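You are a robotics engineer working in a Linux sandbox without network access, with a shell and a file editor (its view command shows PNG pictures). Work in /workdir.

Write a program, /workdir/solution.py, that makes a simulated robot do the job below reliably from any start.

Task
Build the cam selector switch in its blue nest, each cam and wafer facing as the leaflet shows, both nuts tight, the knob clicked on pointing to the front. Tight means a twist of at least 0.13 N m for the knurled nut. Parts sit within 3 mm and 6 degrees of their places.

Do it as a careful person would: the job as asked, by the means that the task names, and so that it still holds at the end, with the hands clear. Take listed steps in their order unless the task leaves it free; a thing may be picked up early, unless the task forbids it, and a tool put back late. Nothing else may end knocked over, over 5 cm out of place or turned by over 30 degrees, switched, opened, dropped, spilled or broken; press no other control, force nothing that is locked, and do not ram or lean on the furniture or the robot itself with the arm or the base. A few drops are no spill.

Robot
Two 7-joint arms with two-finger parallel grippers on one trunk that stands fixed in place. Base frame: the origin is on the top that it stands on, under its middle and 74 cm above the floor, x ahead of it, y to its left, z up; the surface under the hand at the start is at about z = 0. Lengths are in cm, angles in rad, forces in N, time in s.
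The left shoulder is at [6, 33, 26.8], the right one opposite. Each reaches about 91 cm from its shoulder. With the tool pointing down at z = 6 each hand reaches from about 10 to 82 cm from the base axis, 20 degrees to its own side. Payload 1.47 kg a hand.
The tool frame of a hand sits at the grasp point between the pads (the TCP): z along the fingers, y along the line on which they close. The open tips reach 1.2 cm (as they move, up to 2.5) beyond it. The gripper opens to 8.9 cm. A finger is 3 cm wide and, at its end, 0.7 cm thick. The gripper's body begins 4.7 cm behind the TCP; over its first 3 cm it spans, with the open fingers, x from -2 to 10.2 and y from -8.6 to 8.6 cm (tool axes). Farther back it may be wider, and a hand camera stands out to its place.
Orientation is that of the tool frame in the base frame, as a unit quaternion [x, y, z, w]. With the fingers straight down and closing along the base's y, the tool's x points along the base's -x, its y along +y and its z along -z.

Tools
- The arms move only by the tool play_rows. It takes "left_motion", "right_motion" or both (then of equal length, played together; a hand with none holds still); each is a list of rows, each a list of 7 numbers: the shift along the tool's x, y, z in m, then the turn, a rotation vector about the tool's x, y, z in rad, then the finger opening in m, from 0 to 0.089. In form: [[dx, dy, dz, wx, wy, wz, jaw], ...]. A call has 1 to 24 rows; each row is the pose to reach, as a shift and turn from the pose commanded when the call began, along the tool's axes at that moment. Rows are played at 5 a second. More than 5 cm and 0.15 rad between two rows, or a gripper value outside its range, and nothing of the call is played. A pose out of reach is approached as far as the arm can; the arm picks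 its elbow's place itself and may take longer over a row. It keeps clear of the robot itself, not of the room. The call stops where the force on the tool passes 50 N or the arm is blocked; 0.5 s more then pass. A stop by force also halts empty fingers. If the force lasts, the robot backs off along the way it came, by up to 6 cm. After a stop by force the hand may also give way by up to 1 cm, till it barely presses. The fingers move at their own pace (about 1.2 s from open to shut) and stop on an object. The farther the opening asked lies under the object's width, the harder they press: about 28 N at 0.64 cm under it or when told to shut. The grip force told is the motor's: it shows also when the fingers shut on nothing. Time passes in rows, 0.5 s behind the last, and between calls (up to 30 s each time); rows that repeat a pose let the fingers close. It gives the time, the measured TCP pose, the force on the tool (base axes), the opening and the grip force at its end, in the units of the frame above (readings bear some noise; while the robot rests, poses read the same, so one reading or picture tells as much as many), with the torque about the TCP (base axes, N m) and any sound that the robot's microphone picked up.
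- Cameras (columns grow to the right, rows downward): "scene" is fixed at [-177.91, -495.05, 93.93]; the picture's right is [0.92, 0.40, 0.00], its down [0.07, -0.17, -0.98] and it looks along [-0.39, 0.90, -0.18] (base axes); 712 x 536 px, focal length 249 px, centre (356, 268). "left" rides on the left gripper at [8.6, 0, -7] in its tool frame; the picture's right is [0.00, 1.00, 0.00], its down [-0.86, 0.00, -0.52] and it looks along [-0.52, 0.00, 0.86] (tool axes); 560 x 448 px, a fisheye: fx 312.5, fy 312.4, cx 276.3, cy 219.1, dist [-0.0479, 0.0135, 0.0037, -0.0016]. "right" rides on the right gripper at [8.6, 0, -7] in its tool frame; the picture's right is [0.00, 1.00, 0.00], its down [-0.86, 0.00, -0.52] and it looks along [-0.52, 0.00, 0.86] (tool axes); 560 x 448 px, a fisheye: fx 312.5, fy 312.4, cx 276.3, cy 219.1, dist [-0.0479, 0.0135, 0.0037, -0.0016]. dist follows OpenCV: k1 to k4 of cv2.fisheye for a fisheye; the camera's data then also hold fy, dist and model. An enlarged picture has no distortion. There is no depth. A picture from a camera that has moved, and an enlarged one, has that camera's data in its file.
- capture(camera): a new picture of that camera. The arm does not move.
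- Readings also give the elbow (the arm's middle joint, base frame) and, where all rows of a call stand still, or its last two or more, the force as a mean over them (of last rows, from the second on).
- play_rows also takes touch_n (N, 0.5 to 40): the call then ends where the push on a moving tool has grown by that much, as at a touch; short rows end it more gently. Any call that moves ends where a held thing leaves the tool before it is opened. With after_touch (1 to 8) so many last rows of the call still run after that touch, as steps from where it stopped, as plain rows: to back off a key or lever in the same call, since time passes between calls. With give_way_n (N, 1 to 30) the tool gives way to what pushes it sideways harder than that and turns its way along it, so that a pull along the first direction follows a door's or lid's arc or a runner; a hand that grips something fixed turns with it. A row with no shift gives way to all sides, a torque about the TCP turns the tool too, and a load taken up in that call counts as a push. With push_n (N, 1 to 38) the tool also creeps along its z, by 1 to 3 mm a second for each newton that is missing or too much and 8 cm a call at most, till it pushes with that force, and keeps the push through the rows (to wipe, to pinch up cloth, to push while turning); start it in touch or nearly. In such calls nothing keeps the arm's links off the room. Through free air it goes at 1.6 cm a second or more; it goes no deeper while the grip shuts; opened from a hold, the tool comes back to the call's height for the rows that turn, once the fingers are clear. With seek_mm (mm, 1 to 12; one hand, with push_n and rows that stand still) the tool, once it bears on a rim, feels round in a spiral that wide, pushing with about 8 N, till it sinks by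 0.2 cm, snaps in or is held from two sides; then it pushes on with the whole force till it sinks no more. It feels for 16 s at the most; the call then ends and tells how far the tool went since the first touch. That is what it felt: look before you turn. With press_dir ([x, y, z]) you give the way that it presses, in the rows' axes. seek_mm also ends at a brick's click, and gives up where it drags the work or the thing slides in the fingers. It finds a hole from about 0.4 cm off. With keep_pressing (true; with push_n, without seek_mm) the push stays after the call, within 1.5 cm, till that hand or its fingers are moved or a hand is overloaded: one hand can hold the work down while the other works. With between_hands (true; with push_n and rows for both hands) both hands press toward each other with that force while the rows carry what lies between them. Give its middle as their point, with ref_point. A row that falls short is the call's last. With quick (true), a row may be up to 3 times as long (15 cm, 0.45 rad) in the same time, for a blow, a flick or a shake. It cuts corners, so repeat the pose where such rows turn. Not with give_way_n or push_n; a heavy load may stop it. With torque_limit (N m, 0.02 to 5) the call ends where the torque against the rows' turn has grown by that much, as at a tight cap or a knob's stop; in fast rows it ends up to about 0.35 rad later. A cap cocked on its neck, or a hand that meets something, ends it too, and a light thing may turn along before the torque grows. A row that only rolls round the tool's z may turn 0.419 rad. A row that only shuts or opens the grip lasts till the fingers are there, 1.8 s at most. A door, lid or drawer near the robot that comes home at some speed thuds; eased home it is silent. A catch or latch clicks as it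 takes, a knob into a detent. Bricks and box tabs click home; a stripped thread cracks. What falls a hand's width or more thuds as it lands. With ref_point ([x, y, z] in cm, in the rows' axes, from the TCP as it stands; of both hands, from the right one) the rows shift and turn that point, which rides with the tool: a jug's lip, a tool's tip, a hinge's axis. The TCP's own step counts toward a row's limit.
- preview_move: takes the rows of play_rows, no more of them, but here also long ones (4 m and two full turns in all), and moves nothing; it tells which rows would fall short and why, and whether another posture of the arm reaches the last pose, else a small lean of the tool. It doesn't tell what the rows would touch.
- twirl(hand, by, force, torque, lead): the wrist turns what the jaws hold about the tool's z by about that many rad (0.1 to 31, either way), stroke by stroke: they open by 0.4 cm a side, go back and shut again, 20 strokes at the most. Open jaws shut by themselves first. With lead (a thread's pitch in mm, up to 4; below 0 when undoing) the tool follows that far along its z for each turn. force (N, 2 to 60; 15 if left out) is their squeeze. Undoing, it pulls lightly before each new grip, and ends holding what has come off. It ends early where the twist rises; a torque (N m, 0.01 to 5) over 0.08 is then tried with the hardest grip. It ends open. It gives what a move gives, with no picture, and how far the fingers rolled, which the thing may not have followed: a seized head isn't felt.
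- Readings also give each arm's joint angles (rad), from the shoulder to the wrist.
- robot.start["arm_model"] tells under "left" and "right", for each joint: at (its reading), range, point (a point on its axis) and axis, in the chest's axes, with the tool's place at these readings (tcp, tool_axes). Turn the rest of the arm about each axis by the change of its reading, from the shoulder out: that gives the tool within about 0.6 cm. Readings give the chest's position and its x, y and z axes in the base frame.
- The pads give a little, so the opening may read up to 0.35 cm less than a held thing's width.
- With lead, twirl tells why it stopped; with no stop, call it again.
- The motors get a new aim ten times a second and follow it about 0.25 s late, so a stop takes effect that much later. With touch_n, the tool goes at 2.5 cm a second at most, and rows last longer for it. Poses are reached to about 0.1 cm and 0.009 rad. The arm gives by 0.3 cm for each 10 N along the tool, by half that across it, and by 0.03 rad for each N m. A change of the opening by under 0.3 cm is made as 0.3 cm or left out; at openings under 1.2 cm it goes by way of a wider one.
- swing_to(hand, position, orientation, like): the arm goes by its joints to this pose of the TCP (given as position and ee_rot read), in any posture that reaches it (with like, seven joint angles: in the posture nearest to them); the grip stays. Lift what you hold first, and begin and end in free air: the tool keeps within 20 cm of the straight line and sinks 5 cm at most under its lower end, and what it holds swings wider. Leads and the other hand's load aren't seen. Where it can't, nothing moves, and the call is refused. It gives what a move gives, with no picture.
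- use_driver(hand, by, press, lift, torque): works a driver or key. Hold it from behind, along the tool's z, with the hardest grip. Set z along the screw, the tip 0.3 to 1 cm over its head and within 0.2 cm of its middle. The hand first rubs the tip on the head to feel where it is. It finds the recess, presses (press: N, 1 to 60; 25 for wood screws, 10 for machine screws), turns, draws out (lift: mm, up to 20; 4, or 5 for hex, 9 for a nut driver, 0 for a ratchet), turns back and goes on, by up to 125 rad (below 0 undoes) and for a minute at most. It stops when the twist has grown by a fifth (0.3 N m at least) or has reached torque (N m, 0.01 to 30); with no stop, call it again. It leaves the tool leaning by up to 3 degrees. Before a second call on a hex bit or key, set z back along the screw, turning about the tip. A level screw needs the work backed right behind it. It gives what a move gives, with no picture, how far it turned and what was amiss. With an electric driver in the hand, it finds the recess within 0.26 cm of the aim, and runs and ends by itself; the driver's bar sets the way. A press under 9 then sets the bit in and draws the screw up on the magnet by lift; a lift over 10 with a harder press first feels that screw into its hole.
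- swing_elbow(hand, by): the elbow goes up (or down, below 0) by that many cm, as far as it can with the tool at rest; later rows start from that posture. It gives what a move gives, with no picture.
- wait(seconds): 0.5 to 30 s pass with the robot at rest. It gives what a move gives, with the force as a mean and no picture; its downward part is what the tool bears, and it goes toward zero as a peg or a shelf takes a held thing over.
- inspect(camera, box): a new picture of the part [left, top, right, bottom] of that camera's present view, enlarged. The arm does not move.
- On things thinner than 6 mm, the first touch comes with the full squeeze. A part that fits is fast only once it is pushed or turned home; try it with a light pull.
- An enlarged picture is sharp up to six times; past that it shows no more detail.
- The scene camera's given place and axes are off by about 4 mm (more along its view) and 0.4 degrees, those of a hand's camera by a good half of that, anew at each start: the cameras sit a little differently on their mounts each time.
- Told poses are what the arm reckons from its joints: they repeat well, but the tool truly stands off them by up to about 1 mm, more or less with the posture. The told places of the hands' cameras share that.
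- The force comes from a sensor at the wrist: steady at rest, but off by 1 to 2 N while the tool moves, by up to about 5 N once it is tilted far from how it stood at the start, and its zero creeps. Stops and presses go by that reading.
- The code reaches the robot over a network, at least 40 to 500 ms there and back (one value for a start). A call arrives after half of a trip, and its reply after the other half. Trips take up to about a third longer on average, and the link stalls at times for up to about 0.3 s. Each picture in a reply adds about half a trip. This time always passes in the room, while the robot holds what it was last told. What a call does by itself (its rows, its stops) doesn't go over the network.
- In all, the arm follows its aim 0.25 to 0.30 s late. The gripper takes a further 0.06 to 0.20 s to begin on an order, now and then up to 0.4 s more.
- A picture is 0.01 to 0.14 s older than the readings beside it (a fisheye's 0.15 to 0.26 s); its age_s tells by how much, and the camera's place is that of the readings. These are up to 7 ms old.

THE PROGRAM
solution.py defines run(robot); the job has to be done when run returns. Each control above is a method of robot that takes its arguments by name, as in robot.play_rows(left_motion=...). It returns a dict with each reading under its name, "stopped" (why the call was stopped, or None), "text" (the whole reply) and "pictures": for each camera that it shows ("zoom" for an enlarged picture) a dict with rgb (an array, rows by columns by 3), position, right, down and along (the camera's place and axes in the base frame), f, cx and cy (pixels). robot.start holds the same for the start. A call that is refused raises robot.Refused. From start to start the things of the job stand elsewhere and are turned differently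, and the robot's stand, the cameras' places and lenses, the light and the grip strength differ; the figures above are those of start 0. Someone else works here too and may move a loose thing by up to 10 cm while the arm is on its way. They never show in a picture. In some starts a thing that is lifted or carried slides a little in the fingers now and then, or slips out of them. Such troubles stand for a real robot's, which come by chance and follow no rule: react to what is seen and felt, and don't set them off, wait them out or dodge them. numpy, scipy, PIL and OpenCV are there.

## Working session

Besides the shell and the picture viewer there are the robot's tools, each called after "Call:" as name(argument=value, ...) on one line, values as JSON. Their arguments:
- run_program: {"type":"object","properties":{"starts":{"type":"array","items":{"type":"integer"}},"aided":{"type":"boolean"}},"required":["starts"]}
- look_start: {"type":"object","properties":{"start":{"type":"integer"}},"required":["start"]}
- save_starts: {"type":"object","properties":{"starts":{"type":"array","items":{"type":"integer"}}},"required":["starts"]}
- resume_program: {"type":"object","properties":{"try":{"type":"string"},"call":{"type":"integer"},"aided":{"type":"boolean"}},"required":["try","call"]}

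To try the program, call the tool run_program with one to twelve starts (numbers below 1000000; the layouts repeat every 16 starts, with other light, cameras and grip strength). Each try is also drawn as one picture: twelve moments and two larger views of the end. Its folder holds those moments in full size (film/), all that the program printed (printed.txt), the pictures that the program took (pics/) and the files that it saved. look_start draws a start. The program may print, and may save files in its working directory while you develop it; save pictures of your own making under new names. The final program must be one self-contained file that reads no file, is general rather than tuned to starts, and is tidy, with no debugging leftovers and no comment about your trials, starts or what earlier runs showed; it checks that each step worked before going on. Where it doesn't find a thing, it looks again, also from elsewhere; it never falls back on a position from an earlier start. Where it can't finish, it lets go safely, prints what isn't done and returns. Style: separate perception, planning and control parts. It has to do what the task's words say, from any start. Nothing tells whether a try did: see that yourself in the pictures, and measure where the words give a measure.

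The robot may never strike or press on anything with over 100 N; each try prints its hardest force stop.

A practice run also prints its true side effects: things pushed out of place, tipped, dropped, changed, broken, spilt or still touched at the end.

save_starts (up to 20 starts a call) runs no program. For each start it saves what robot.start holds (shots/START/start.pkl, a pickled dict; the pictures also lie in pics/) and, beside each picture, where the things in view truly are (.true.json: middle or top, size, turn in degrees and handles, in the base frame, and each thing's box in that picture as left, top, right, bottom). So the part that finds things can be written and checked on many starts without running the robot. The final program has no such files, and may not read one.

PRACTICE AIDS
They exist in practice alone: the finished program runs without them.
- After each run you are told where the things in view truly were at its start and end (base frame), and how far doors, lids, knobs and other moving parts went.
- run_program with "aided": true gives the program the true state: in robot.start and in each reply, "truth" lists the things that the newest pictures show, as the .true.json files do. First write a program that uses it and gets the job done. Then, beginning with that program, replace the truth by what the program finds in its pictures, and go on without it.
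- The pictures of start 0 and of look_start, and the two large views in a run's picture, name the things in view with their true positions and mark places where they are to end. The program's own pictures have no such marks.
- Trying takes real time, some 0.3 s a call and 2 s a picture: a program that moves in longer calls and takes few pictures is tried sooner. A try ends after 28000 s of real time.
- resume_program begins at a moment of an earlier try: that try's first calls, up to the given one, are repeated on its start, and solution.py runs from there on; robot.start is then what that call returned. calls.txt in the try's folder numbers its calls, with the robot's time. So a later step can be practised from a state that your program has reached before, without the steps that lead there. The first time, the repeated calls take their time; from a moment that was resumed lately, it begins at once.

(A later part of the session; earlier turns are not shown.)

```bash
cd /workdir; cat dev/src/50_job.py
```

```text
class Scout:
    """Takes the cameras about to keep the scene up to date."""

    STATIONS = [(38, 47, np.pi), (24, 47, np.pi - 0.5), (24, 10, np.pi), (38, 16, 0.1)]
    SHIFTS = (0, 5, -5)

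    def __init__(self, arms, scene):
        self.arms, self.scene = arms, scene

    def _survey(self, shift):
        """Pictures of the whole bench, each with the arm that took it."""
        pictures = []
        for arm in sorted(self.arms, key=lambda arm: arm.parked):
            arm.jaw = WIDEST
            for x, y, yaw in self.STATIONS:
                if arm.travel(level(x - abs(shift), (y + shift) * arm.side, 31, yaw * arm.side) @ DOWN):
                    pictures.append((arm, arm.look()))
        return pictures

    @staticmethod
    def _viewpoint(arm, place, height, turn=0.0):
        """An upright tool pose over or near the place, where the hand has room; the camera looks inward."""
        shoulder = arm.kinematics.shoulder[:2]
        outward = np.array([np.clip(place[0, 3], 20, 42), place[1, 3]]) - shoulder
        spot = shoulder + unit(outward) * np.clip(np.linalg.norm(outward), 27, 60)
        return level(*spot, height, np.arctan2(outward[1], outward[0]) + np.pi + turn) @ DOWN

    def _calibrate(self, arm):
        """Finds how the camera sits on its mount, by rolling the hand over the nest."""
        nest = self.scene.named("nest")[0]
        high, low = (self._viewpoint(arm, nest.pose, height) for height in (TRANSIT, STUD_TOP + 1.7))
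        if not arm.travel(high, low):
            return False
        views = []
        for height, rolls in ((high[2, 3], (0, -1.6, 1.6)), (low[2, 3], (1.6, -1.6))):
            arm.move(raised(arm.aim, height - arm.aim[2, 3]))
            views.append([])
            for roll in rolls:
                arm.roll_to(roll)
                arm.move(arm.aim)
                views[-1].append(arm.zoom(apply(nest.pose, nest.shape.corners), 0.8))
        correction, fit = fit_camera(*views, nest.pose)
        log('calibrated', arm.hand, untwist(correction), show(fit.pose), fit.share)  # DBG
        if fit.share > 0.7:
            arm.correction, nest.pose = correction, fit.pose
        return fit.share > 0.7

    def prepare(self):
        """Finds the nest and the leaflet, calibrates both cameras, and finds the parts."""
        pictures = [(arm, arm.picture_from(arm.lens)) for arm in self.arms]
        for arm in self.arms:
            arm.rise(30)
        for shift in self.SHIFTS:
            pictures += self._survey(shift)
            if self.scene.find_furniture([picture for _, picture in pictures]):
                break
        else:
            raise Trouble("the nest or the leaflet was not found")
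        for arm in sorted(self.arms, key=lambda arm: arm.parked):
            if not (self._calibrate(arm) or self._calibrate(arm)):
                raise Trouble(f"the {arm.hand} camera could not be calibrated")
        for arm, picture in pictures:
            picture.pose = picture.told @ arm.correction
        self.scene.find_parts([picture for _, picture in pictures])
        for k, (_, p) in enumerate(pictures): keep(p, 'survey%d' % k)  # DBG

    def look_around(self, arm, place):
        """Finds the parts near a place anew, from several sides."""
        arm.rise()
        arm.jaw = WIDEST
        pictures = [arm.look()]
        pictures += [arm.look() for turn in (0.9, -0.9) if arm.travel(self._viewpoint(arm, place, 27, turn))]
        x, y = place[:2, 3]
        self.scene.find_parts(pictures, (x - 18, x + 18, y - 18, y + 18))
        for p in pictures: snap('around', p, bodies(self.scene.loose))  # DBG

    def loose_parts(self, name):
        """The loose parts of that name; if none is known, the bench is searched again."""
        for shift in (*self.SHIFTS, None):
            parts = [thing for thing in self.scene.loose if thing.name == name]
            if parts or shift is None:
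                break
            pictures = [picture for _, picture in self._survey(shift)]
            self.scene.find_parts(pictures)
            self.scene.ruled_out.clear()
            for p in pictures: snap('search', p, bodies(self.scene.loose))  # DBG
        if not parts:
            raise Lost(f"no {name} was found")
        return parts


class Handler:
    """Picks parts up, keeps track of them in the fingers, and sets them down."""

    def __init__(self, scene, planner, scout):
        self.scene, self.planner, self.scout = scene, planner, scout

    def _close_look(self, arm, part, grasp):
        """Measures the part from just above it; returns the tool's pose for the grasp."""
        others = self.scene.besides(part)
        arm.jaw = grasp.opening
        arm.move(backed(part.pose @ grasp.hold, 3.5), rest=2)
        picture = arm.zoom(apply(part.pose, part.shape.corners), 1.0)
        fit = fit_lying([picture], part, bodies(others, part.pose, 12))
        log('  lying', show(fit.pose), 'share %.2f' % fit.share); snap('pick', picture, [(part.shape, fit.pose)])  # DBG
        if fit.share < 0.72:
            self.scene.loose.remove(part)
            self.scene.ruled_out.append(part)
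            self.scout.look_around(arm, part.pose)
            raise Trouble(f"the {part.name} is not where it was seen")
        turned, part.pose = abs(wrap(yaw_of(fit.pose) - yaw_of(part.pose))), fit.pose
        tool = part.pose @ grasp.hold
        if turned > 0.4 or Room(grasp.width, grasp.opening).nearest(tool, others)[0] < 0:
            raise Trouble(f"the {part.name} needs another grasp")
        return tool

    def pick(self, plan):
        arm, part, grasp = plan.arm, plan.part, plan.grasp
        log('PICK', part.name, arm.hand, show(part.pose), 'hold', show(grasp.hold @ DOWN), 'lean', grasp.lean, 'cost %.1f' % plan.cost)  # DBG
        tool = part.pose @ grasp.hold
        if not arm.travel(at_transit(tool), tool):
            self.planner.failed.append((arm, tool))
            raise Trouble(f"the {arm.hand} arm did not get to the {part.name}")
        tool = self._close_look(arm, part, grasp)
        arrived = arm.move(backed(tool, 2.5)) and arm.move(tool, step=0.3, touch_n=5)
        if arrived:
            arm.set_jaw(0)
        if not arrived or abs(arm.opening + 0.1 - grasp.width) > 0.35:
            self.planner.failed.append((arm, tool))
            arm.set_jaw(grasp.opening)
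            self.scout.look_around(arm, part.pose)
            raise Trouble(f"the fingers did not get round the {part.name}")
        arm.load, arm.grasp, arm.hold = part, grasp, centred(inverse(part.pose) @ arm.tool, grasp.hold)
        self.scene.loose.remove(part)
        arm.move(raised(arm.aim, 3.0) if abs(grasp.lean) < 0.25 else backed(arm.aim, 3.5), step=0.75)
        self.check_load(arm)

    @staticmethod
    def check_load(arm):
        if arm.opening < max(arm.grasp.width - 0.5, 0.2):
            part, arm.load = arm.load, None
            print('DBG slipped', part.name, show(arm.tool), 't %.0f' % arm.reply['clock'])
            raise Slip(f"the {part.name} slipped out of the fingers", arm)

    def measure_load(self, arm, picture):
        """Finds how the part sits in the fingers; tells whether it was seen there."""
        fit = fit_held(picture, arm.load, arm.hold, bodies(self.scene.built))
        log('  held', 'share %.2f' % fit.share, 'change', untwist(arm.hold @ inverse(picture.tool) @ fit.pose), 'dev', fit.deviations)  # DBG
        if np.abs(untwist(arm.hold @ inverse(picture.tool) @ fit.pose) / [.2, .2, .2, .05, .05, .05]).max() > 1: print('DBG slid', arm.load.name, untwist(arm.hold @ inverse(picture.tool) @ fit.pose), '%.2f' % fit.share)
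        if fit.share > 0.6:
            arm.hold = inverse(fit.pose) @ arm.tool
        else: snap('heldbad', picture, [(arm.load.shape, fit.pose)])  # DBG
        return fit.share > 0.6

    @staticmethod
    def let_go(arm):
        part, arm.load = arm.load, None
        part.pose = arm.load_pose
        arm.set_jaw(arm.grasp.release)
        return part

    def put_down(self, arm, places):
        """Sets the held part on the bench, at the first of the places that the arm gets to."""
        for place in places:
            tool = place @ arm.hold
            arrived = arm.carry(raised(tool, 3), tool) and arm.move(arm.aim)
            self.check_load(arm)
            if arrived:
                self.measure_load(arm, arm.zoom(apply(arm.load_pose, arm.load.shape.corners), 1.0))
                arm.move(raised(place @ arm.hold, 1.0), step=1.0)
                arm.move(raised(place @ arm.hold, -0.1), step=0.2, touch_n=3)
                self.check_load(arm)
                self.scene.loose.append(self.let_go(arm))
                arm.rise()
                return
            self.planner.failed.append((arm, tool))
        raise Trouble(f"the {arm.load.name} could not be set down")

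    def move_aside(self, things):
        """Takes the first of the things that can be taken to an open spot."""
        for thing in things:
            plan = self.planner.transfer(thing, self.planner.free_places(thing, thing.pose))
            if plan:
                self.pick(plan)
                self.put_down(plan.arm, [plan.target])
                return
        self.scout.look_around(min(self.scout.arms, key=lambda arm: arm.parked), things[0].pose)
        raise Trouble(f"the {things[0].name} is out of reach")

    def unload(self, arm):
        """Sets down what is still in the fingers: on an open spot, or else where it was taken from."""
        self.put_down(arm, self.planner.set_down_places(arm)[:4] + [arm.load.pose])


class Builder:
    """Carries out the leaflet's steps."""

    NUT_OPENING = 2.4
    NUT_PITCH = 0.08

    def __init__(self, robot):
        kinematics = {hand: Kinematics(robot.start, hand) for hand in ("left", "right")}
        self.scene = Scene([one.shoulder for one in kinematics.values()])
        self.arms = left, right = [Arm(robot, hand, one, self.scene) for hand, one in kinematics.items()]
        left.partner, right.partner = right, left
        self.planner = Planner(self.scene, self.arms)
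        self.scout = Scout(self.arms, self.scene)
        self.handler = Handler(self.scene, self.planner, self.scout)

    @property
    def anchor(self):
        """The thing that the next part's seat is measured from."""
        return self.scene.built[0] if self.scene.built else self.scene.named("nest")[0]

    # ---- setting a part on

    def _line_up(self, arm, seat, height):
        """Holds the part at that height over its seat, and measures both till they agree."""
        anchor, shape = self.anchor, arm.load.shape
        top = anchor.shape.corners[anchor.shape.corners[:, 2] > anchor.shape.high[2] - 3]
        for _ in range(4):
            over = raised(anchor.pose @ seat, height) @ arm.hold
            arm.move(over, rest=1)
            self.handler.check_load(arm)
            picture = arm.zoom(np.r_[apply(anchor.pose, top), apply(arm.load_pose, shape.corners)], 0.6)
            if not self.handler.measure_load(arm, picture):
                continue
            others = bodies(self.scene.built[1:]) + [(shape, arm.load_pose)]
            fit = fit_pose([picture], anchor.shape, anchor.pose, (0.15, 0.15, 0.08, 0.005, 0.005, 0.02), 0.4, others,
                           (0, 0, anchor.shape.high[2]))
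            log('  anchor', show(fit.pose), 'share %.2f' % fit.share, 'dev', fit.deviations); snap('over', picture, [others[-1], (anchor.shape, fit.pose)], others)  # DBG
            if fit.share > 0.6:
                self.scene.move_anchor(anchor, fit.pose)
                change = untwist(inverse(over) @ raised(anchor.pose @ seat, height) @ arm.hold)
                if np.linalg.norm(change[:3]) < 0.5 and np.linalg.norm(change[3:]) < 0.06:
                    return
        raise Trouble(f"the {arm.load.name} could not be lined up")

    def _lower(self, arm, seat):
        """Lowers the part along its seat's axis, feeling for a catch; tells whether it got down."""
        first, last, rest = np.subtract(DESCENTS[arm.load.kind], (seat[2, 3], seat[2, 3], 0))
        target = self.anchor.pose @ seat

        def above(height):
            return target @ level(z=height) @ arm.hold

        lift = release_height(Room(arm.grasp.width, arm.grasp.release), above(0), self.scene.things)[0]
        if lift is None:
            raise Trouble(f"there is no room to let go of the {arm.load.name}")
        end = max(lift, rest - 0.25) if rest else lift
        arm.heard_snap = False
        arm.move(above(first + 0.5), step=1.0)
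        if arm.move(above(max(last - 0.6, end)), step=0.1, touch_n=4) and last - 0.6 > end:
            arm.move(above(end), step=0.3, touch_n=7)
        self.handler.check_load(arm)
        left = (inverse(target) @ arm.load_pose)[2, 3]
        log('  lift', lift, 'left %.2f' % left, 'side', (inverse(target) @ arm.load_pose)[:2, 3])  # DBG
        return left < max(lift, rest) + 0.25

    def _set_on(self, arm, seat):
        """Brings the held part onto its seat; where it catches, it is lifted and measured anew."""
        height = DESCENTS[arm.load.kind][0] - seat[2, 3] + 1.5
        tool = self.anchor.pose @ seat @ arm.hold
        arrived = arm.carry(raised(tool, height), raised(tool, 1))
        self.handler.check_load(arm)
        if not arrived:
            self.planner.failed.append((arm, tool))
            raise Trouble(f"the {arm.hand} arm did not get to the nest")
        for _ in range(3):
            self._line_up(arm, seat, height)
            if self._lower(arm, seat):
                return
            print('DBG caught', arm.load.name)
            arm.move(raised(arm.aim, height - (inverse(self.anchor.pose @ seat) @ arm.load_pose)[2, 3]), step=0.5)
        raise Trouble(f"the {arm.load.name} did not go on")

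    def _sits(self, arm, part, target, least):
        """Whether a picture shows at least that share of the part's edges at its seat."""
        arm.move(raised(arm.aim, max(0.0, NEST_TOP + SHAFT_TOP + 3.5 - arm.aim[2, 3])))
        arm.jaw = WIDEST
        arm.move(arm.aim, rest=2)
        picture = arm.zoom(apply(target, part.shape.corners), 1.0)
        turn = 0.06 * (part.kind != "nut")
        fit = fit_pose([picture], part.shape, target, (0.1, 0.1, 0.3, 0.01, 0.01, turn), 0.5, bodies(self.scene.built))
        off = untwist(inverse(target) @ fit.pose)
        log('  seated', 'share %.2f' % fit.share, off); snap('seat', picture, [(part.shape, fit.pose)], bodies(self.scene.built))  # DBG
        part.pose = flattened(fit.pose) if part.kind == "base" else target
        return fit.share > least and np.linalg.norm(off[:3]) < 0.35 and abs(off[5]) < 0.1

    # ---- fastening

    def _regrip(self, arm, roll):
        """Opens, rolls back to that angle and shuts on the nut; returns the twist that reads as none."""
        arm.set_jaw(self.NUT_OPENING)
        arm.roll_to(roll)
        zero = arm.moment[2]
        arm.set_jaw(0)
        if arm.opening < 1.5:
            raise Trouble("the nut is not on its stud")
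        return zero

    def _screw_down(self, arm, nut):
        """Turns the nut down its stud in long strokes, then tightens it while reading the twist."""
        arm.move(level(*nut.pose[:2, 3], arm.tool[2, 3], yaw_of(arm.aim @ DOWN)) @ DOWN)
        lowest = arm.aim[2, 3] - 0.55
        for _ in range(16):
            self._regrip(arm, -2.75)
            arm.roll(5.5, np.clip(arm.aim[2, 3] - lowest, 0, self.NUT_PITCH * 5.5 / (2 * np.pi)), torque_limit=0.08)
            if arm.stopped and self._tighten(arm):
                arm.set_jaw(self.NUT_OPENING)
                return
        arm.set_jaw(self.NUT_OPENING)
        raise Trouble("a nut did not get tight")

    def _tighten(self, arm):
        """Turns the nut on in small steps; tells whether it bears well over the twist that is asked."""
        twists = []
        for _ in range(3):
            zero = self._regrip(arm, -1.5)
            for _ in range(14):
                arm.roll(0.1)
                twists = sorted(twists + [arm.moment[2] - zero])
                if len(twists) > 2 and twists[-2] > 0.185:
                    print('DBG tight', len(twists), np.array(twists[-4:]))
                    return True
            if twists[-2] < 0.08:
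                break
        print('DBG twists', len(twists), np.array(twists[-4:]))
        return twists[-2] > 0.15

    def _press_home(self, arm, knob):
        """Presses on the knob with the shut fingers till it snaps in."""
        arm.set_jaw(0)
        top = level(*knob.pose[:2, 3], knob.pose[2, 3] + knob.shape.high[2] + tip_reach(0), yaw_of(arm.aim @ DOWN)) @ DOWN
        arm.move(raised(top, 1.0))
        unloaded = arm.force[2]
        arm.move(raised(top, -0.3), step=0.1, touch_n=4)
        for _ in range(14):
            if arm.heard_snap or arm.force[2] - unloaded > 41 or not arm.move(raised(arm.aim, -0.12)):
                break
        print('DBG pressed', arm.force, arm.heard_snap)
        arm.move(raised(top, 3.0), step=0.5)

    def _click_on(self, arm, knob):
        for _ in range(3):
            if not arm.heard_snap:
                self._press_home(arm, knob)
        if not arm.heard_snap:
            raise Lost("the knob did not click")

    # ---- the steps

    def _plan(self, step, attempt):
        """The transfer for a step; or None, after a thing was first moved to where it is easier to take."""
        targets = [self.anchor.pose @ step.seat @ level(yaw=2 * np.pi * k / step.turns) for k in range(step.turns)]
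        parts = sorted(self.scout.loose_parts(step.name), key=lambda part: apart(part.pose, self.anchor.pose))
        blocking = self.planner.lying_on(parts[0], targets[0])
        for part in () if blocking else parts:
            nut = part.kind == "nut"
            plan = self.planner.transfer(part, targets, 14 + 4 * attempt, 0.0 if nut else 0.25, nut)
            if plan:
                return plan
        self.handler.move_aside(blocking or parts + self.planner.in_the_way(parts[0]))
        return None

    def _build_in(self, plan):
        arm, part, seat = plan.arm, plan.part, inverse(self.anchor.pose) @ plan.target
        self.handler.pick(plan)
        try:
            self._set_on(arm, seat)
            self.handler.let_go(arm)
            least = 0.6
        except Slip:
            part.pose, least = arm.load_pose, 0.85
            if apart(part.pose, self.anchor.pose @ seat) > 1 or part.kind == "nut":
                raise
        if part.kind == "nut":
            self._screw_down(arm, part)
        if not self._sits(arm, part, self.anchor.pose @ seat, least):
            raise Slip(f"the {part.name} is not at its seat", arm)
        self.scene.built.append(part)
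        if part.kind == "knob":
            self._click_on(arm, part)
        print('DBG', part.name, 'seated', '%.0f s' % arm.reply['clock'])

    def _recover(self, trouble):
        """Frees the hands after something went wrong, and looks for a part that fell."""
        print(f"Trying again: {trouble}.")
        log(f"TROUBLE {trouble}")  # DBG
        if isinstance(trouble, Slip):
            self.scout.look_around(trouble.arm, trouble.arm.tool)
        for arm in self.arms:
            if arm.load:
                try:
                    self.handler.unload(arm)
                except Slip as slip:
                    self._recover(slip)

    def _carry_out(self, step):
        for attempt in range(12):
            try:
                plan = self._plan(step, attempt)
                if plan:
                    return self._build_in(plan)
            except Trouble as trouble:
                self._recover(trouble)
        raise Lost(f"the {step.name} could not be built in")

    def run(self):
        try:
            self.scout.prepare()
            for step in STEPS:
                self._carry_out(step)
            print("The switch is built.")
        except (Trouble, Lost) as trouble:
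            missing = [step.name for step in STEPS[len(self.scene.built):]]
            print(f"Not finished: {trouble}. Still to go on: {', '.join(missing) or 'nothing'}.")
        for arm in self.arms:
            if arm.load:
                arm.move(raised(arm.aim, -arm.load_pose[2, 3]), step=0.4, touch_n=3)
                self.handler.let_go(arm)
            arm.park()


def run(robot):
    Builder(robot).run()
```

```bash
cd /workdir; ls runs | tail -12; for s in 33 40 41; do echo == $s; cat runs/02*_start$s/printed.txt | tail -40; done
```

```text
015_start9
016_start0
017_start0
018_start0
019_start0
020_start32
021_start33
021_start35
021_start36
021_start38
021_start40
021_start41
== 33
DBG base seated 134 s
DBG slid red cam [ 0.004  0.075 -0.018 -0.043  0.014 -0.127] 1.00
DBG red cam seated 173 s
DBG wafer seated 209 s
DBG yellow cam seated 247 s
Trying again: the wafer is not where it was seen.
DBG wafer seated 301 s
DBG slipped blue cam [27.730 -48.420 4.060 | yaw 153.16 tilt 24.19 -12.17] t 324
Trying again: the blue cam slipped out of the fingers.
DBG blue cam seated 366 s
DBG wafer seated 401 s
DBG green cam seated 433 s
DBG wafer seated 469 s
DBG plate seated 499 s
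DBG caught nut
DBG tight 9 [0.17 0.17 0.19 0.2 ]
DBG nut seated 623 s
DBG tight 6 [0.13 0.14 0.19 0.19]
DBG nut seated 773 s
DBG high carry knob
DBG slid knob [-0.004 -0.103 -0.084 -0.004 -0.009  0.081] 0.89
Trying again: the knob could not be lined up.
DBG slid knob [-0.025  0.019  0.019  0.003  0.011  0.085] 0.96
DBG slid knob [ 0.031  0.073 -0.022  0.003 -0.002 -0.136] 0.91
Trying again: the knob could not be lined up.
Trying again: the knob could not be lined up.
Trying again: the knob could not be lined up.
Trying again: the knob could not be lined up.
DBG slid knob [-0.002 -0.021  0.053 -0.001  0.002  0.147] 0.95
Trying again: the knob could not be lined up.
DBG slipped knob [34.920 -30.900 6.490 | yaw -42.92 tilt 0.30 -0.49] t 959
Trying again: the knob slipped out of the fingers.
Trying again: the knob is not where it was seen.
Trying again: the knob is not where it was seen.
Trying again: the knob is not where it was seen.
Trying again: the knob is not where it was seen.
Trying again: the knob is not where it was seen.
Trying again: the knob is not where it was seen.
Not finished: the knob could not be built in. Still to go on: knob.
== 40
DBG caught base
DBG base seated 202 s
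DBG high carry red cam
DBG red cam seated 290 s
DBG wafer seated 339 s
DBG high carry yellow cam
DBG yellow cam seated 382 s
DBG wafer seated 430 s
DBG high carry blue cam
DBG blue cam seated 479 s
Trying again: the wafer is not where it was seen.
DBG wafer seated 537 s
DBG green cam seated 576 s
DBG wafer seated 622 s
DBG high carry plate
DBG plate seated 669 s
Trying again: the left arm did not get to the nut.
Trying again: the left arm did not get to the nut.
DBG caught nut
DBG tight 8 [0.16 0.17 0.19 0.2 ]
DBG nut seated 864 s
DBG tight 6 [0.14 0.17 0.2  0.23]
DBG nut seated 1006 s
DBG high carry knob
Trying again: the knob could not be lined up.
Trying again: the knob could not be lined up.
Trying again: the knob could not be lined up.
Trying again: the knob could not be lined up.
Trying again: the knob could not be lined up.
Trying again: the knob could not be lined up.
Trying again: the knob could not be lined up.
Trying again: the knob could not be lined up.
Trying again: the knob could not be lined up.
Trying again: the knob could not be lined up.
Trying again: the knob could not be lined up.
Trying again: the knob could not be lined up.
Not finished: the knob could not be built in. Still to go on: knob.
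== 41
DBG base seated 127 s
DBG red cam seated 193 s
DBG high carry wafer
DBG wafer seated 237 s
DBG high carry yellow cam
DBG yellow cam seated 276 s
DBG wafer seated 310 s
DBG high carry blue cam
DBG blue cam seated 355 s
DBG high carry wafer
DBG wafer seated 392 s
DBG high carry green cam
DBG green cam seated 427 s
DBG high carry wafer
DBG wafer seated 501 s
DBG plate seated 539 s
DBG tight 27 [0.17 0.17 0.19 0.2 ]
DBG nut seated 674 s
DBG tight 10 [0.16 0.17 0.21 0.23]
DBG nut seated 824 s
DBG high carry knob
Trying again: the knob could not be lined up.
Trying again: the knob could not be lined up.
Trying again: the knob could not be lined up.
Trying again: the knob could not be lined up.
DBG slipped knob [26.890 16.580 6.150 | yaw -0.80 tilt 0.35 0.23] t 940
Trying again: the knob slipped out of the fingers.
Trying again: the knob could not be lined up.
Trying again: the knob could not be lined up.
Trying again: the knob could not be lined up.
Trying again: the knob could not be lined up.
Trying again: the knob could not be lined up.
Trying again: the knob could not be lined up.
Trying again: the knob could not be lined up.
Trying again: the knob could not be lined up.
DBG slid knob [ 0.012 -0.035  0.053 -0.002 -0.004 -0.105] 0.81
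Not finished: the knob could not be built in. Still to go on: knob.
```

```bash
cd /workdir; grep -n "PICK knob" runs/021_start33/log.txt | head -2; awk '/PICK knob/{c++} c==1' runs/021_start33/log.txt | cut -c1-220 | head -60; cat dev/sn.py; cat dev/env.py; cat dev/test_plan.py
```

```text
563:PICK knob right [41.035 -53.669 -0.001 | yaw -118.73 tilt 0.00 0.00] hold [0.000 0.000 3.035 | yaw -90.00 tilt 0.00 0.00] lean 0.0 cost 1.1
602:PICK knob right [34.470 -32.946 -0.044 | yaw -137.02 tilt 0.19 -0.10] hold [0.000 0.000 3.035 | yaw 90.00 tilt 0.00 0.00] lean 0.0 cost 0.9
PICK knob right [41.035 -53.669 -0.001 | yaw -118.73 tilt 0.00 0.00] hold [0.000 0.000 3.035 | yaw -90.00 tilt 0.00 0.00] lean 0.0 cost 1.1
     r t 774.8 [30.390 -16.360 20.020 | yaw -96.00 tilt -0.09 -0.08] miss [-0.049 -0.055 -0.02 ] F [0.7 1.  0.7] Mz 0.0 gap 8.87 
     swing [-0.341 -0.179 -0.185  2.314 -0.039  1.004  0.   ] off 0.02
     r t 777.4 [41.020 -53.770 19.940 | yaw 151.18 tilt 0.03 0.11] miss [0.035 0.096 0.06 ] F [0.7 1.3 0.9] Mz -0.01 gap 8.87 
     r t 779.7 [40.990 -53.670 6.540 | yaw 151.40 tilt -0.06 -0.22] miss [-0.039  0.022 -0.007] F [0.4 1.1 0.6] Mz -0.01 gap 4.52 
  lying [41.076 -53.674 0.059 | yaw -118.13 tilt 0.00 0.00] share 0.93
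     snap s048_pick
     r t 781.0 [41.030 -53.690 5.640 | yaw 151.87 tilt -0.06 -0.22] miss [-0.033  0.035 -0.046] F [0.4 1.  0.6] Mz -0.01 gap 4.52 
     r t 783.5 [41.100 -53.700 3.100 | yaw 151.87 tilt -0.06 -0.22] miss [ 0.034  0.011 -0.006] F [0.4 1.1 0.4] Mz 0.0 gap 4.52 
     r t 785.2 [41.100 -53.690 3.110 | yaw 151.87 tilt -0.06 -0.22] miss [ 0.029  0.002 -0.016] F [0.4 1.3 0.6] Mz 0.0 gap 3.59 
     r t 786.9 [41.060 -53.640 6.100 | yaw 151.87 tilt -0.06 -0.22] miss [-0.03  -0.023 -0.006] F [0.6 1.1 0.2] Mz -0.01 gap 3.59 
     r t 788.6 [40.990 -53.670 20.020 | yaw 151.87 tilt -0.06 -0.22] miss [-0.077  0.037 -0.02 ] F [0.4 1.2 0.5] Mz 0.0 gap 3.59 
     swing [ 0.642 -0.51   0.037  2.601  0.023  1.043  0.7  ] off 0.02
     r t 791.3 [30.520 -13.070 19.980 | yaw 177.94 tilt -0.24 -0.34] miss [0.018 0.057 0.02 ] F [0.4 1.  0.2] Mz -0.01 gap 3.59 
     r t 793.4 [30.490 -12.950 16.030 | yaw 177.94 tilt -0.24 -0.34] miss [-0.016 -0.062  0.001] F [0.5 1.3 0.6] Mz -0.01 gap 3.55 
     r t 794.5 [30.490 -12.960 16.020 | yaw 177.94 tilt -0.24 -0.34] miss [-0.016 -0.052  0.011] F [0.7 1.6 0.5] Mz -0.01 gap 3.55 
  held share 0.89 change [-0.004 -0.103 -0.084 -0.004 -0.009  0.081] dev [0.015 0.004 0.016 0.004 0.004 0.006]
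  anchor [30.535 -12.988 1.280 | yaw -92.10 tilt -0.29 -0.11] share 0.00 dev [0.15  0.15  0.08  0.005 0.005 0.02 ]
     snap s049_over
     r t 795.9 [30.580 -13.020 16.110 | yaw 173.23 tilt -0.63 -0.88] miss [-0.014 -0.037  0.006] F [0.6 1.6 0.1] Mz -0.02 gap 3.55 
  held share 0.92 change [ 0.    -0.01  -0.008 -0.001 -0.003  0.004] dev [0.015 0.005 0.016 0.004 0.004 0.006]
  anchor [30.535 -12.988 1.280 | yaw -92.10 tilt -0.29 -0.11] share 0.00 dev [0.15  0.15  0.08  0.005 0.005 0.02 ]
     snap s050_over
     r t 797.3 [30.580 -13.030 16.100 | yaw 172.89 tilt -0.63 -0.88] miss [-0.021 -0.035  0.024] F [0.4 1.4 0.4] Mz -0.01 gap 3.55 
  held share 0.94 change [ 0.     0.002  0.002  0.    -0.001 -0.002] dev [0.015 0.005 0.016 0.004 0.004 0.006]
  anchor [30.535 -12.988 1.280 | yaw -92.10 tilt -0.29 -0.11] share 0.00 dev [0.15  0.15  0.08  0.005 0.005 0.02 ]
     snap s051_over
     r t 798.9 [30.580 -13.030 16.100 | yaw 172.89 tilt -0.63 -0.88] miss [-0.021 -0.037  0.022] F [0.5 1.4 0.4] Mz -0.01 gap 3.55 
  held share 0.95 change [-0.001 -0.    -0.002  0.001  0.     0.   ] dev [0.015 0.005 0.016 0.004 0.004 0.006]
  anchor [30.535 -12.988 1.280 | yaw -92.10 tilt -0.29 -0.11] share 0.00 dev [0.15  0.15  0.08  0.005 0.005 0.02 ]
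     snap s052_over
TROUBLE the knob could not be lined up
     r t 802.6 [34.520 -33.190 6.170 | yaw 127.79 tilt -0.97 -0.42] miss [ 0.03   0.059 -0.029] F [0.5 1.5 0.5] Mz -0.01 gap 3.51 
     r t 803.5 [34.510 -33.160 6.150 | yaw 127.90 tilt -0.87 -0.47] miss [ 0.001  0.049 -0.009] F [0.7 1.1 0.7] Mz -0.01 gap 3.51 
  held share 0.96 change [-0.025  0.019  0.019  0.003  0.011  0.085] dev [0.011 0.013 0.017 0.004 0.004 0.006]
     r t 805.0 [34.570 -33.050 4.150 | yaw 123.18 tilt -0.01 -0.26] miss [-0.041 -0.064 -0.026] F [0.5 1.5 0.6] Mz 0.0 gap 3.51 
     r t 807.2 [34.520 -33.070 3.080 | yaw 123.18 tilt -0.01 -0.26] miss [-0.052 -0.011 -0.056] F [0.7 1.3 1.6] Mz 0.0 gap 3.51 stopped in row 6 (right hand): the force on the tool changed by as much as was asked; the co
     r t 808.7 [34.520 -33.070 3.080 | yaw 123.18 tilt -0.01 -0.26] miss [0. 0. 0.] F [0.9 1.1 0.4] Mz 0.0 gap 3.95 
     r t 810.5 [34.420 -33.170 20.020 | yaw 123.18 tilt -0.11 -0.20] miss [-0.033  0.095 -0.02 ] F [0.8 1.4 0.5] Mz -0.01 gap 3.95 
import sys, glob, cv2, numpy as np
# usage: sn.py size cols files...
size, cols = int(sys.argv[1]), int(sys.argv[2]); ims = []
for f in sys.argv[3:]:
    im = cv2.imread(f); k = size / max(im.shape[:2]); im = cv2.resize(im, None, fx=k, fy=k, interpolation=cv2.INTER_AREA if k < 1 else cv2.INTER_CUBIC)
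    cv2.putText(im, '/'.join(f.split('/')[-2:])[4:-4], (4, 14), 0, 0.45, (0, 0, 255), 1); ims.append(im)
h = max(i.shape[0] for i in ims); w = max(i.shape[1] for i in ims)
W = np.zeros((h * ((len(ims) + cols - 1) // cols), w * cols, 3), np.uint8)
for k, i in enumerate(ims): W[k // cols * h:k // cols * h + i.shape[0], k % cols * w:k % cols * w + i.shape[1]] = i
cv2.imwrite('/tmp/a.png', W)
import glob, json
for _f in sorted(glob.glob('/workdir/dev/src/*.py')) + ['/workdir/dev/dbg.py']:
    exec(compile(open(_f).read(), _f, 'exec'))
exec(open('/workdir/dev/env.py').read())
import time, sys
start=_pk.load(open('/workdir/shots/0/start.pkl','rb'))
class A: pass
arms=[]
for h in ('left','right'):
    a=A(); a.hand=h; a.kinematics=Kinematics(start,h); a.joints=np.array(start[h+'_joint angles']); a.parked=False; arms.append(a)
def scene(s):
    sc=Scene([a.kinematics.shoulder for a in arms]); sc.fixed=[]
    for n,k,p,f in _pk.load(open('/workdir/dev/scene%d.pkl'%s,'rb')):
        if k=='pillar' and abs(p[1,3])<1: n=k='pole'
        if k=='plate' and p[2,3]<0: p=level(*p[:2,3],0,yaw_of(p))
        (sc.fixed if f else sc.loose).append(Thing(n,k,p))
    for t in sc.loose:
        if tilt_of(t.pose)<0.06: t.pose=level(*t.pose[:2,3],t.pose[2,3]*(t.kind=='plate'),yaw_of(t.pose))
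    return sc
if __name__=='__main__':
  for s in map(int,sys.argv[1:]):
    sc=scene(s); P=Planner(sc,arms); print('start',s)
    for step in STEPS:
        anchor=sc.built[0] if sc.built else sc.named('nest')[0]
        targets=[anchor.pose@step.seat@level(yaw=2*np.pi*k/step.turns) for k in range(step.turns)]
        part=sorted([t for t in sc.loose if t.name==step.name], key=lambda p: apart(p.pose,anchor.pose))[0]
        nut=part.kind=='nut'
        t=time.time(); plan=P.transfer(part,targets,14,0.0 if nut else 0.25,nut); tag=''
        on=P.lying_on(part,targets[0])
        if on: print('   lying on', [t.name for t in on])
        if plan is None:
            plan=P.transfer(part,P.free_places(part,part.pose)); tag='RELOCATE'
        if plan:
            g=plan.grasp; lift=release_height(Room(g.width,g.release),plan.target@g.hold,sc.besides(part))
            if plan.cost>11 or tag or time.time()-t>6: print('  %-10s %s %s cost %.1f lean %.1f gcost %.1f yaw %.0f lift %.1f gap %.2f  %.1fs'%(step.name,tag,plan.arm.hand,plan.cost,g.lean,g.cost,np.degrees(yaw_of(g.hold@DOWN)),*lift,time.time()-t), part.pose[:2,3].round(1))
        else: print('  ',step.name,'NO PLAN',[t.name for t in P.in_the_way(part)], part.pose[:2,3].round(1), '%.1fs'%(time.time()-t))
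        sc.loose.remove(part); part.pose=targets[0]; sc.built.append(part)
```

```bash
cd /workdir; python3 dev/sn.py 520 3 runs/021_start33/s049_over.jpg runs/021_start33/s052_over.jpg $(ls runs/021_start33/s04[3-7]_*.jpg | head -4); ls runs/021_start33 | grep "^s04" | grep jpg
```

```text
s040_pick.jpg
s041_over.jpg
s042_over.jpg
s043_seat.jpg
s044_pick.jpg
s045_pick.jpg
s046_over.jpg
s047_seat.jpg
s048_pick.jpg
s049_over.jpg
```

View /tmp/a.png

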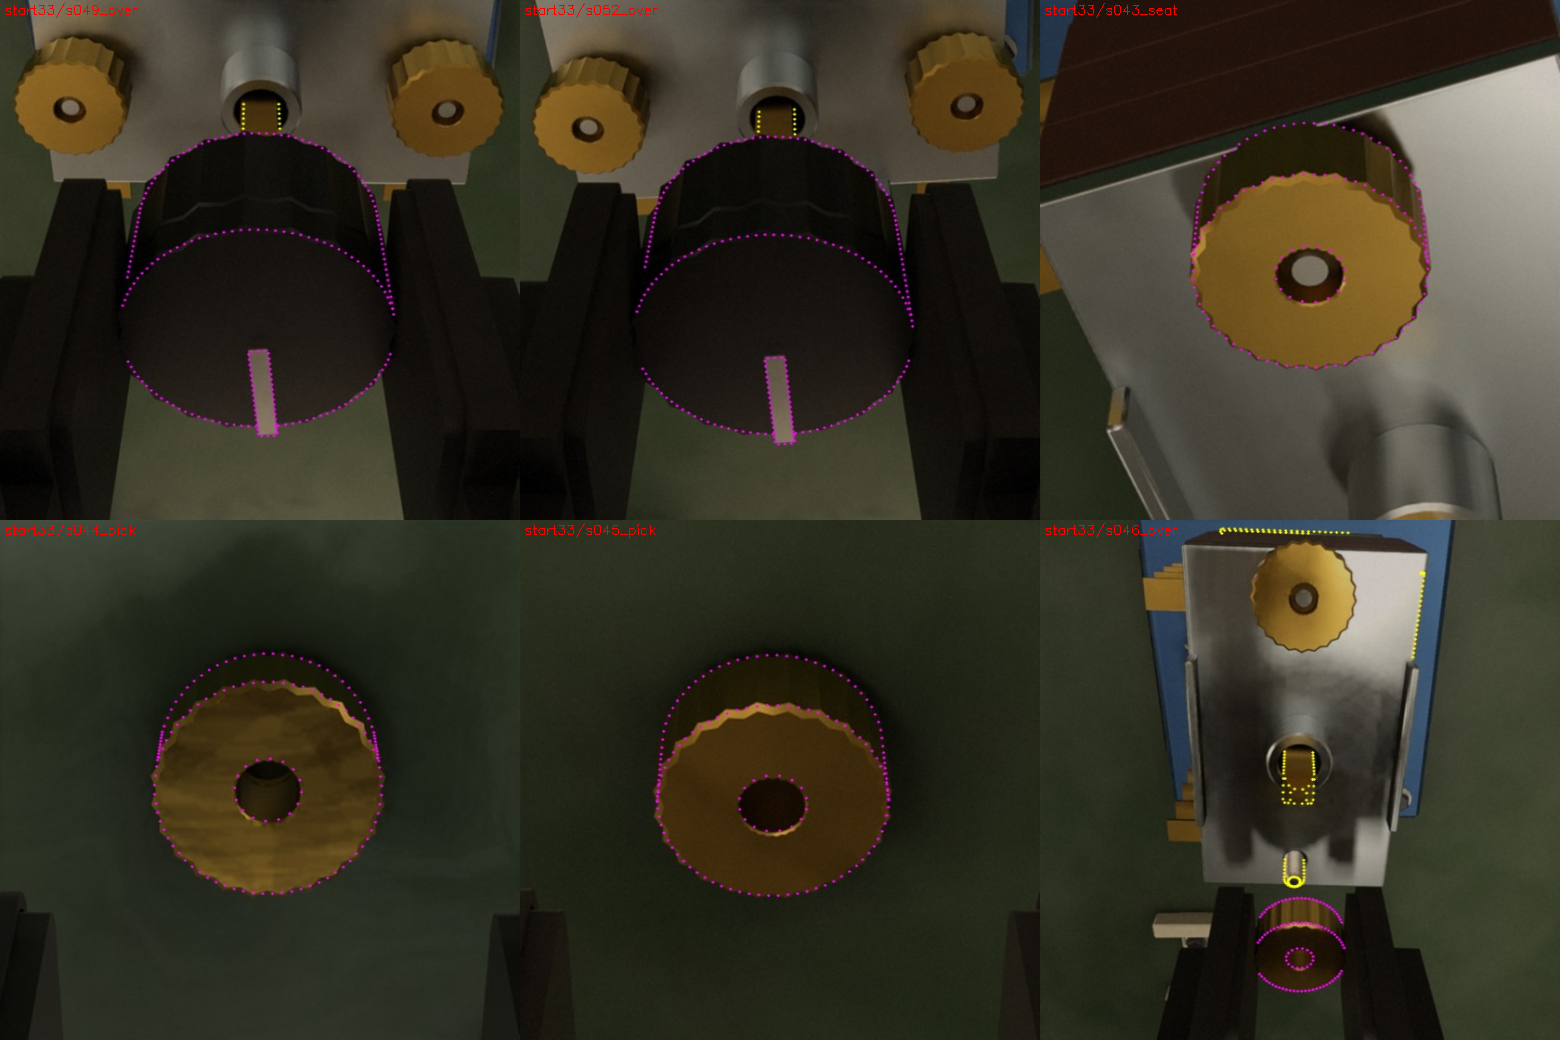

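```bash
cd /workdir; awk '/PICK blue/{c++} c>=1' runs/021_start35/log.txt | cut -c1-260 | head -70
```

```text
PICK blue cam right [14.865 -35.848 -0.007 | yaw 83.36 tilt 0.00 0.00] hold [0.335 -0.651 3.084 | yaw 90.00 tilt -0.00 -32.35] lean 0.6 cost 25.2
     r t 306.5 [30.570 -13.000 20.020 | yaw -90.16 tilt -0.24 -0.40] miss [ 0.016 -0.    -0.02 ] F [-0.1  0.1  0.4] Mz 0.0 gap 8.87 
     swing [ 1.079 -0.732 -1.07   2.418 -0.382  1.745  0.5  ] off 0.06
     r t 309.0 [27.090 -36.910 20.000 | yaw 173.16 tilt 32.03 -3.78] miss [ 0.031 -0.023 -0.021] F [-0.5  0.3  0.1] Mz 0.02 gap 8.87 
     r t 311.4 [17.530 -35.770 6.010 | yaw 173.28 tilt 32.13 -3.64] miss [-0.015 -0.05  -0.043] F [-0.7  0.2  0. ] Mz 0.01 gap 3.93 
  lying [14.791 -35.917 0.009 | yaw 82.82 tilt 0.00 0.00] share 1.00
     snap s018_pick
     r t 312.6 [16.840 -35.840 5.170 | yaw 172.79 tilt 32.13 -3.89] miss [-0.04   0.003  0.011] F [-0.6  0.1  0.2] Mz 0.01 gap 3.93 
     r t 313.7 [16.750 -35.840 4.960 | yaw 172.79 tilt 32.13 -3.89] miss [ 0.005  0.014 -2.265] F [-0.5  0.3 -0.2] Mz 0.02 gap 3.93 NOT ARRIVED clock: 313.7 | left_position: [15.86, 89.7, 25.83] | left_ee_rot: [0.764, 0.645, 0.001, -0.001] | left_force: [0.0, 
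     r t 314.8 [16.760 -35.830 4.960 | yaw 172.79 tilt 32.13 -3.89] miss [ 0.007 -0.011 -0.005] F [-0.6  0.3 -0.2] Mz 0.02 gap 3.93 
     r t 316.9 [26.970 -37.070 20.100 | yaw 172.80 tilt 32.10 -3.88] miss [-0.057 -0.007 -0.082] F [-0.6  0.4 -0.2] Mz 0.02 gap 3.96 
     r t 318.6 [26.990 -37.080 19.980 | yaw 172.80 tilt 32.10 -3.88] miss [0.028 0.001 0.005] F [-0.5  0.  -0.2] Mz 0.0 gap 8.87 
     swing [-0.206 -0.733 -0.     2.538 -0.     1.337 -0.9  ] off 0.02
     r t 321.3 [32.460 -38.530 27.030 | yaw -140.12 tilt 0.15 -0.07] miss [ 0.02  0.04 -0.03] F [-0.3 -0.1  0. ] Mz 0.0 gap 8.87 
     r t 322.2 [32.440 -38.530 27.020 | yaw -140.23 tilt 0.15 -0.07] miss [ 0.005  0.027 -0.02 ] F [-0.4  0.2 -0.1] Mz 0.0 gap 8.87 
     swing [-0.206 -0.733 -0.     2.538 -0.     1.337  0.9  ] off 0.01
     r t 325.3 [32.430 -38.550 27.000 | yaw 116.40 tilt -0.06 -0.10] miss [0.038 0.007 0.   ] F [-0.2  0.  -0.1] Mz 0.0 gap 8.87 
     r t 326.2 [32.430 -38.550 26.990 | yaw 116.50 tilt -0.06 -0.10] miss [0.038 0.007 0.01 ] F [-0.4 -0.1  0. ] Mz 0.0 gap 8.87 
   candidate blue cam 0.79 0.98 [14.787 -35.969 -0.054 | yaw 83.24 tilt 0.00 0.00]
   candidate green cam 0.77 0.97 [22.403 -39.369 -0.106 | yaw 104.94 tilt 0.00 0.00]
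   candidate nut 0.91 1.00 [29.576 -31.967 -0.010 | yaw 0.00 tilt 0.00 0.00]
   candidate nut 0.85 0.99 [21.660 -24.257 0.009 | yaw 0.00 tilt 0.00 0.00]
     snap s019_around
     snap s020_around
     snap s021_around
TROUBLE the fingers did not get round the blue cam
PICK blue cam right [14.787 -35.969 -0.054 | yaw 83.24 tilt 0.00 0.00] hold [-0.576 -0.333 3.105 | yaw 30.00 tilt -28.02 -16.18] lean 0.6 cost 28.5
     no route [-0.216 -0.735  0.005  2.539  0.007  1.337  0.895] [ 0.852  1.    -2.06   2.454  0.549  1.924 -0.55 ] None
     swing [-2.29  -1.     1.081  2.454  0.549  1.924 -0.55 ] off 0.09
     r t 332.8 [19.620 -47.230 20.000 | yaw 113.38 tilt 12.70 -29.69] miss [-0.006  0.003  0.004] F [-0.4  0.3  0. ] Mz -0.04 gap 8.87 
     preview right hand would fall short: row 1 (row 1: the arm would meet the robot's body; short by 5.0 cm and 0.0 rad; no clear posture reaches the last pose from here)
     swing [ 0.503 -1.265 -1.138  2.466 -0.505  1.861  1.15 ] off 0.07
     r t 336.9 [19.670 -47.210 20.000 | yaw 113.25 tilt 12.79 -29.92] miss [-0.005 -0.051  0.003] F [-0.3  0.2 -0.1] Mz -0.03 gap 8.87 
     preview right hand would fall short: row 1 (row 1: the arm would meet the robot's body; short by 4.5 cm and 0.0 rad; no clear posture reaches the last pose from here)
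TROUBLE the right arm did not get to the blue cam
PICK blue cam right [14.787 -35.969 -0.054 | yaw 83.24 tilt 0.00 0.00] hold [0.335 -0.788 3.085 | yaw 90.00 tilt -0.00 -27.47] lean 0.5 cost 34.0
     swing [ 1.244 -1.283 -1.051  2.496 -0.6    1.963  0.9  ] off 0.06
     r t 341.6 [24.820 -36.820 20.010 | yaw 173.25 tilt 27.31 -2.94] miss [-0.001 -0.    -0.011] F [-0.4  0.1 -0.2] Mz 0.01 gap 8.87 
     r t 344.0 [17.240 -35.890 6.130 | yaw 173.02 tilt 27.39 -3.12] miss [-0.048 -0.032 -0.005] F [-0.4  0.2 -0.1] Mz 0.01 gap 4.0 
  lying [14.793 -35.934 0.009 | yaw 82.78 tilt 0.00 0.00] share 1.00
     snap s022_pick
     r t 345.3 [16.820 -35.860 5.360 | yaw 172.54 tilt 27.14 -3.66] miss [-0.022  0.007 -0.071] F [-0.3 -0.2 -0.1] Mz -0.01 gap 4.0 
     r t 346.6 [16.570 -35.790 5.020 | yaw 172.66 tilt 27.06 -3.52] miss [-0.084 -0.031 -2.149] F [-0.5  0.2 -0.1] Mz 0.0 gap 3.96 NOT ARRIVED clock: 346.6 | left_position: [15.85, 89.71, 25.82] | left_ee_rot: [0.764, 0.645, 0.001, -0.001] | left_force: [-0.1,
     r t 347.7 [16.580 -35.790 5.020 | yaw 172.66 tilt 27.06 -3.52] miss [ 0.009 -0.001 -0.005] F [-0.6  0.4 -0.2] Mz 0.02 gap 3.96 
     r t 350.4 [24.680 -36.900 19.850 | yaw 172.66 tilt 27.06 -3.52] miss [0.136 0.056 0.097] F [-0.6  0.  -0.3] Mz -0.01 gap 4.0 
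     r t 352.1 [24.670 -36.890 19.840 | yaw 172.66 tilt 27.06 -3.52] miss [0.131 0.047 0.111] F [-0.6  0.1 -0.4] Mz 0.0 gap 8.87 
     swing [-0.207 -0.733  0.     2.538  0.     1.337 -0.9  ] off 0.02
     r t 355.2 [32.450 -38.580 26.920 | yaw -140.27 tilt 0.04 -0.11] miss [0.004 0.053 0.08 ] F [-0.3  0.1 -0.1] Mz 0.0 gap 8.87 
     r t 356.1 [32.430 -38.580 26.930 | yaw -140.38 tilt 0.00 0.00] miss [-0.011  0.04   0.07 ] F [-0.4  0.1 -0.1] Mz 0.0 gap 8.87 
     swing [-0.207 -0.733 -0.     2.538 -0.     1.337  0.9  ] off 0.02
     r t 359.2 [32.400 -38.570 26.950 | yaw 116.50 tilt 0.00 0.00] miss [0.019 0.024 0.05 ] F [-0.2  0.2 -0.2] Mz 0.0 gap 8.87 
     r t 360.1 [32.400 -38.570 26.950 | yaw 116.56 tilt 0.00 0.00] miss [0.019 0.024 0.05 ] F [-0.4 -0.1 -0.2] Mz 0.0 gap 8.87 
   candidate blue cam 0.82 0.97 [14.758 -35.943 -0.052 | yaw 83.10 tilt 0.00 0.00]
   candidate green cam 0.77 0.96 [22.393 -39.351 -0.095 | yaw 104.56 tilt 0.00 0.00]
   candidate nut 0.91 1.00 [29.560 -31.935 -0.022 | yaw 0.00 tilt 0.00 0.00]
   candidate nut 0.87 0.99 [21.629 -24.220 0.011 | yaw 0.00 tilt 0.00 0.00]
     snap s023_around
     snap s024_around
     snap s025_around
TROUBLE the fingers did not get round the blue cam
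PICK blue cam right [14.758 -35.943 -0.052 | yaw 83.10 tilt 0.00 0.00] hold [0.335 -0.651 3.084 | yaw 90.00 tilt -0.00 -32.35] lean 0.6 cost 41.9
     swing [ 1.119 -0.793 -1.096  2.414 -0.413  1.771  0.55 ] off 0.07
     r t 366.3 [26.960 -37.140 19.950 | yaw 173.15 tilt 32.23 -3.79] miss [0.027 0.058 0.042] F [-0.5  0.1 -0.2] Mz 0.0 gap 8.87 
     r t 368.7 [17.400 -35.970 5.850 | yaw 173.15 tilt 32.32 -3.91] miss [0.039 0.045 0.059] F [-0.7  0.1 -0.3] Mz -0.01 gap 3.93 
  lying [14.782 -35.906 -0.026 | yaw 82.82 tilt 0.00 0.00] share 1.00
     snap s026_pick
     r t 369.9 [16.820 -35.810 5.070 | yaw 172.56 tilt 32.19 -4.18] miss [-0.014 -0.015  0.072] F [-0.7  0.6 -0.2] Mz 0.04 gap 3.93 
     r t 371.0 [16.730 -35.830 4.990 | yaw 172.56 tilt 32.19 -4.18] miss [-0.04   0.016 -2.313] F [-0.5  0.3 -0.2] Mz 0.02 gap 3.93 NOT ARRIVED clock: 371.0 | left_position: [15.85, 89.71, 25.82] | left_ee_rot: [0.764, 0.645, 0.001, -0.001] | left_force: [-0.1
     r t 372.1 [16.730 -35.830 4.990 | yaw 172.56 tilt 32.19 -4.18] miss [0. 0. 0.] F [-0.6  0.3 -0.1] Mz 0.02 gap 3.93 
     r t 374.2 [26.990 -37.110 20.010 | yaw 172.68 tilt 32.10 -4.14] miss [ 0.011 -0.051 -0.02 ] F [-0.4  0.2 -0.2] Mz 0.01 gap 3.93 
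```

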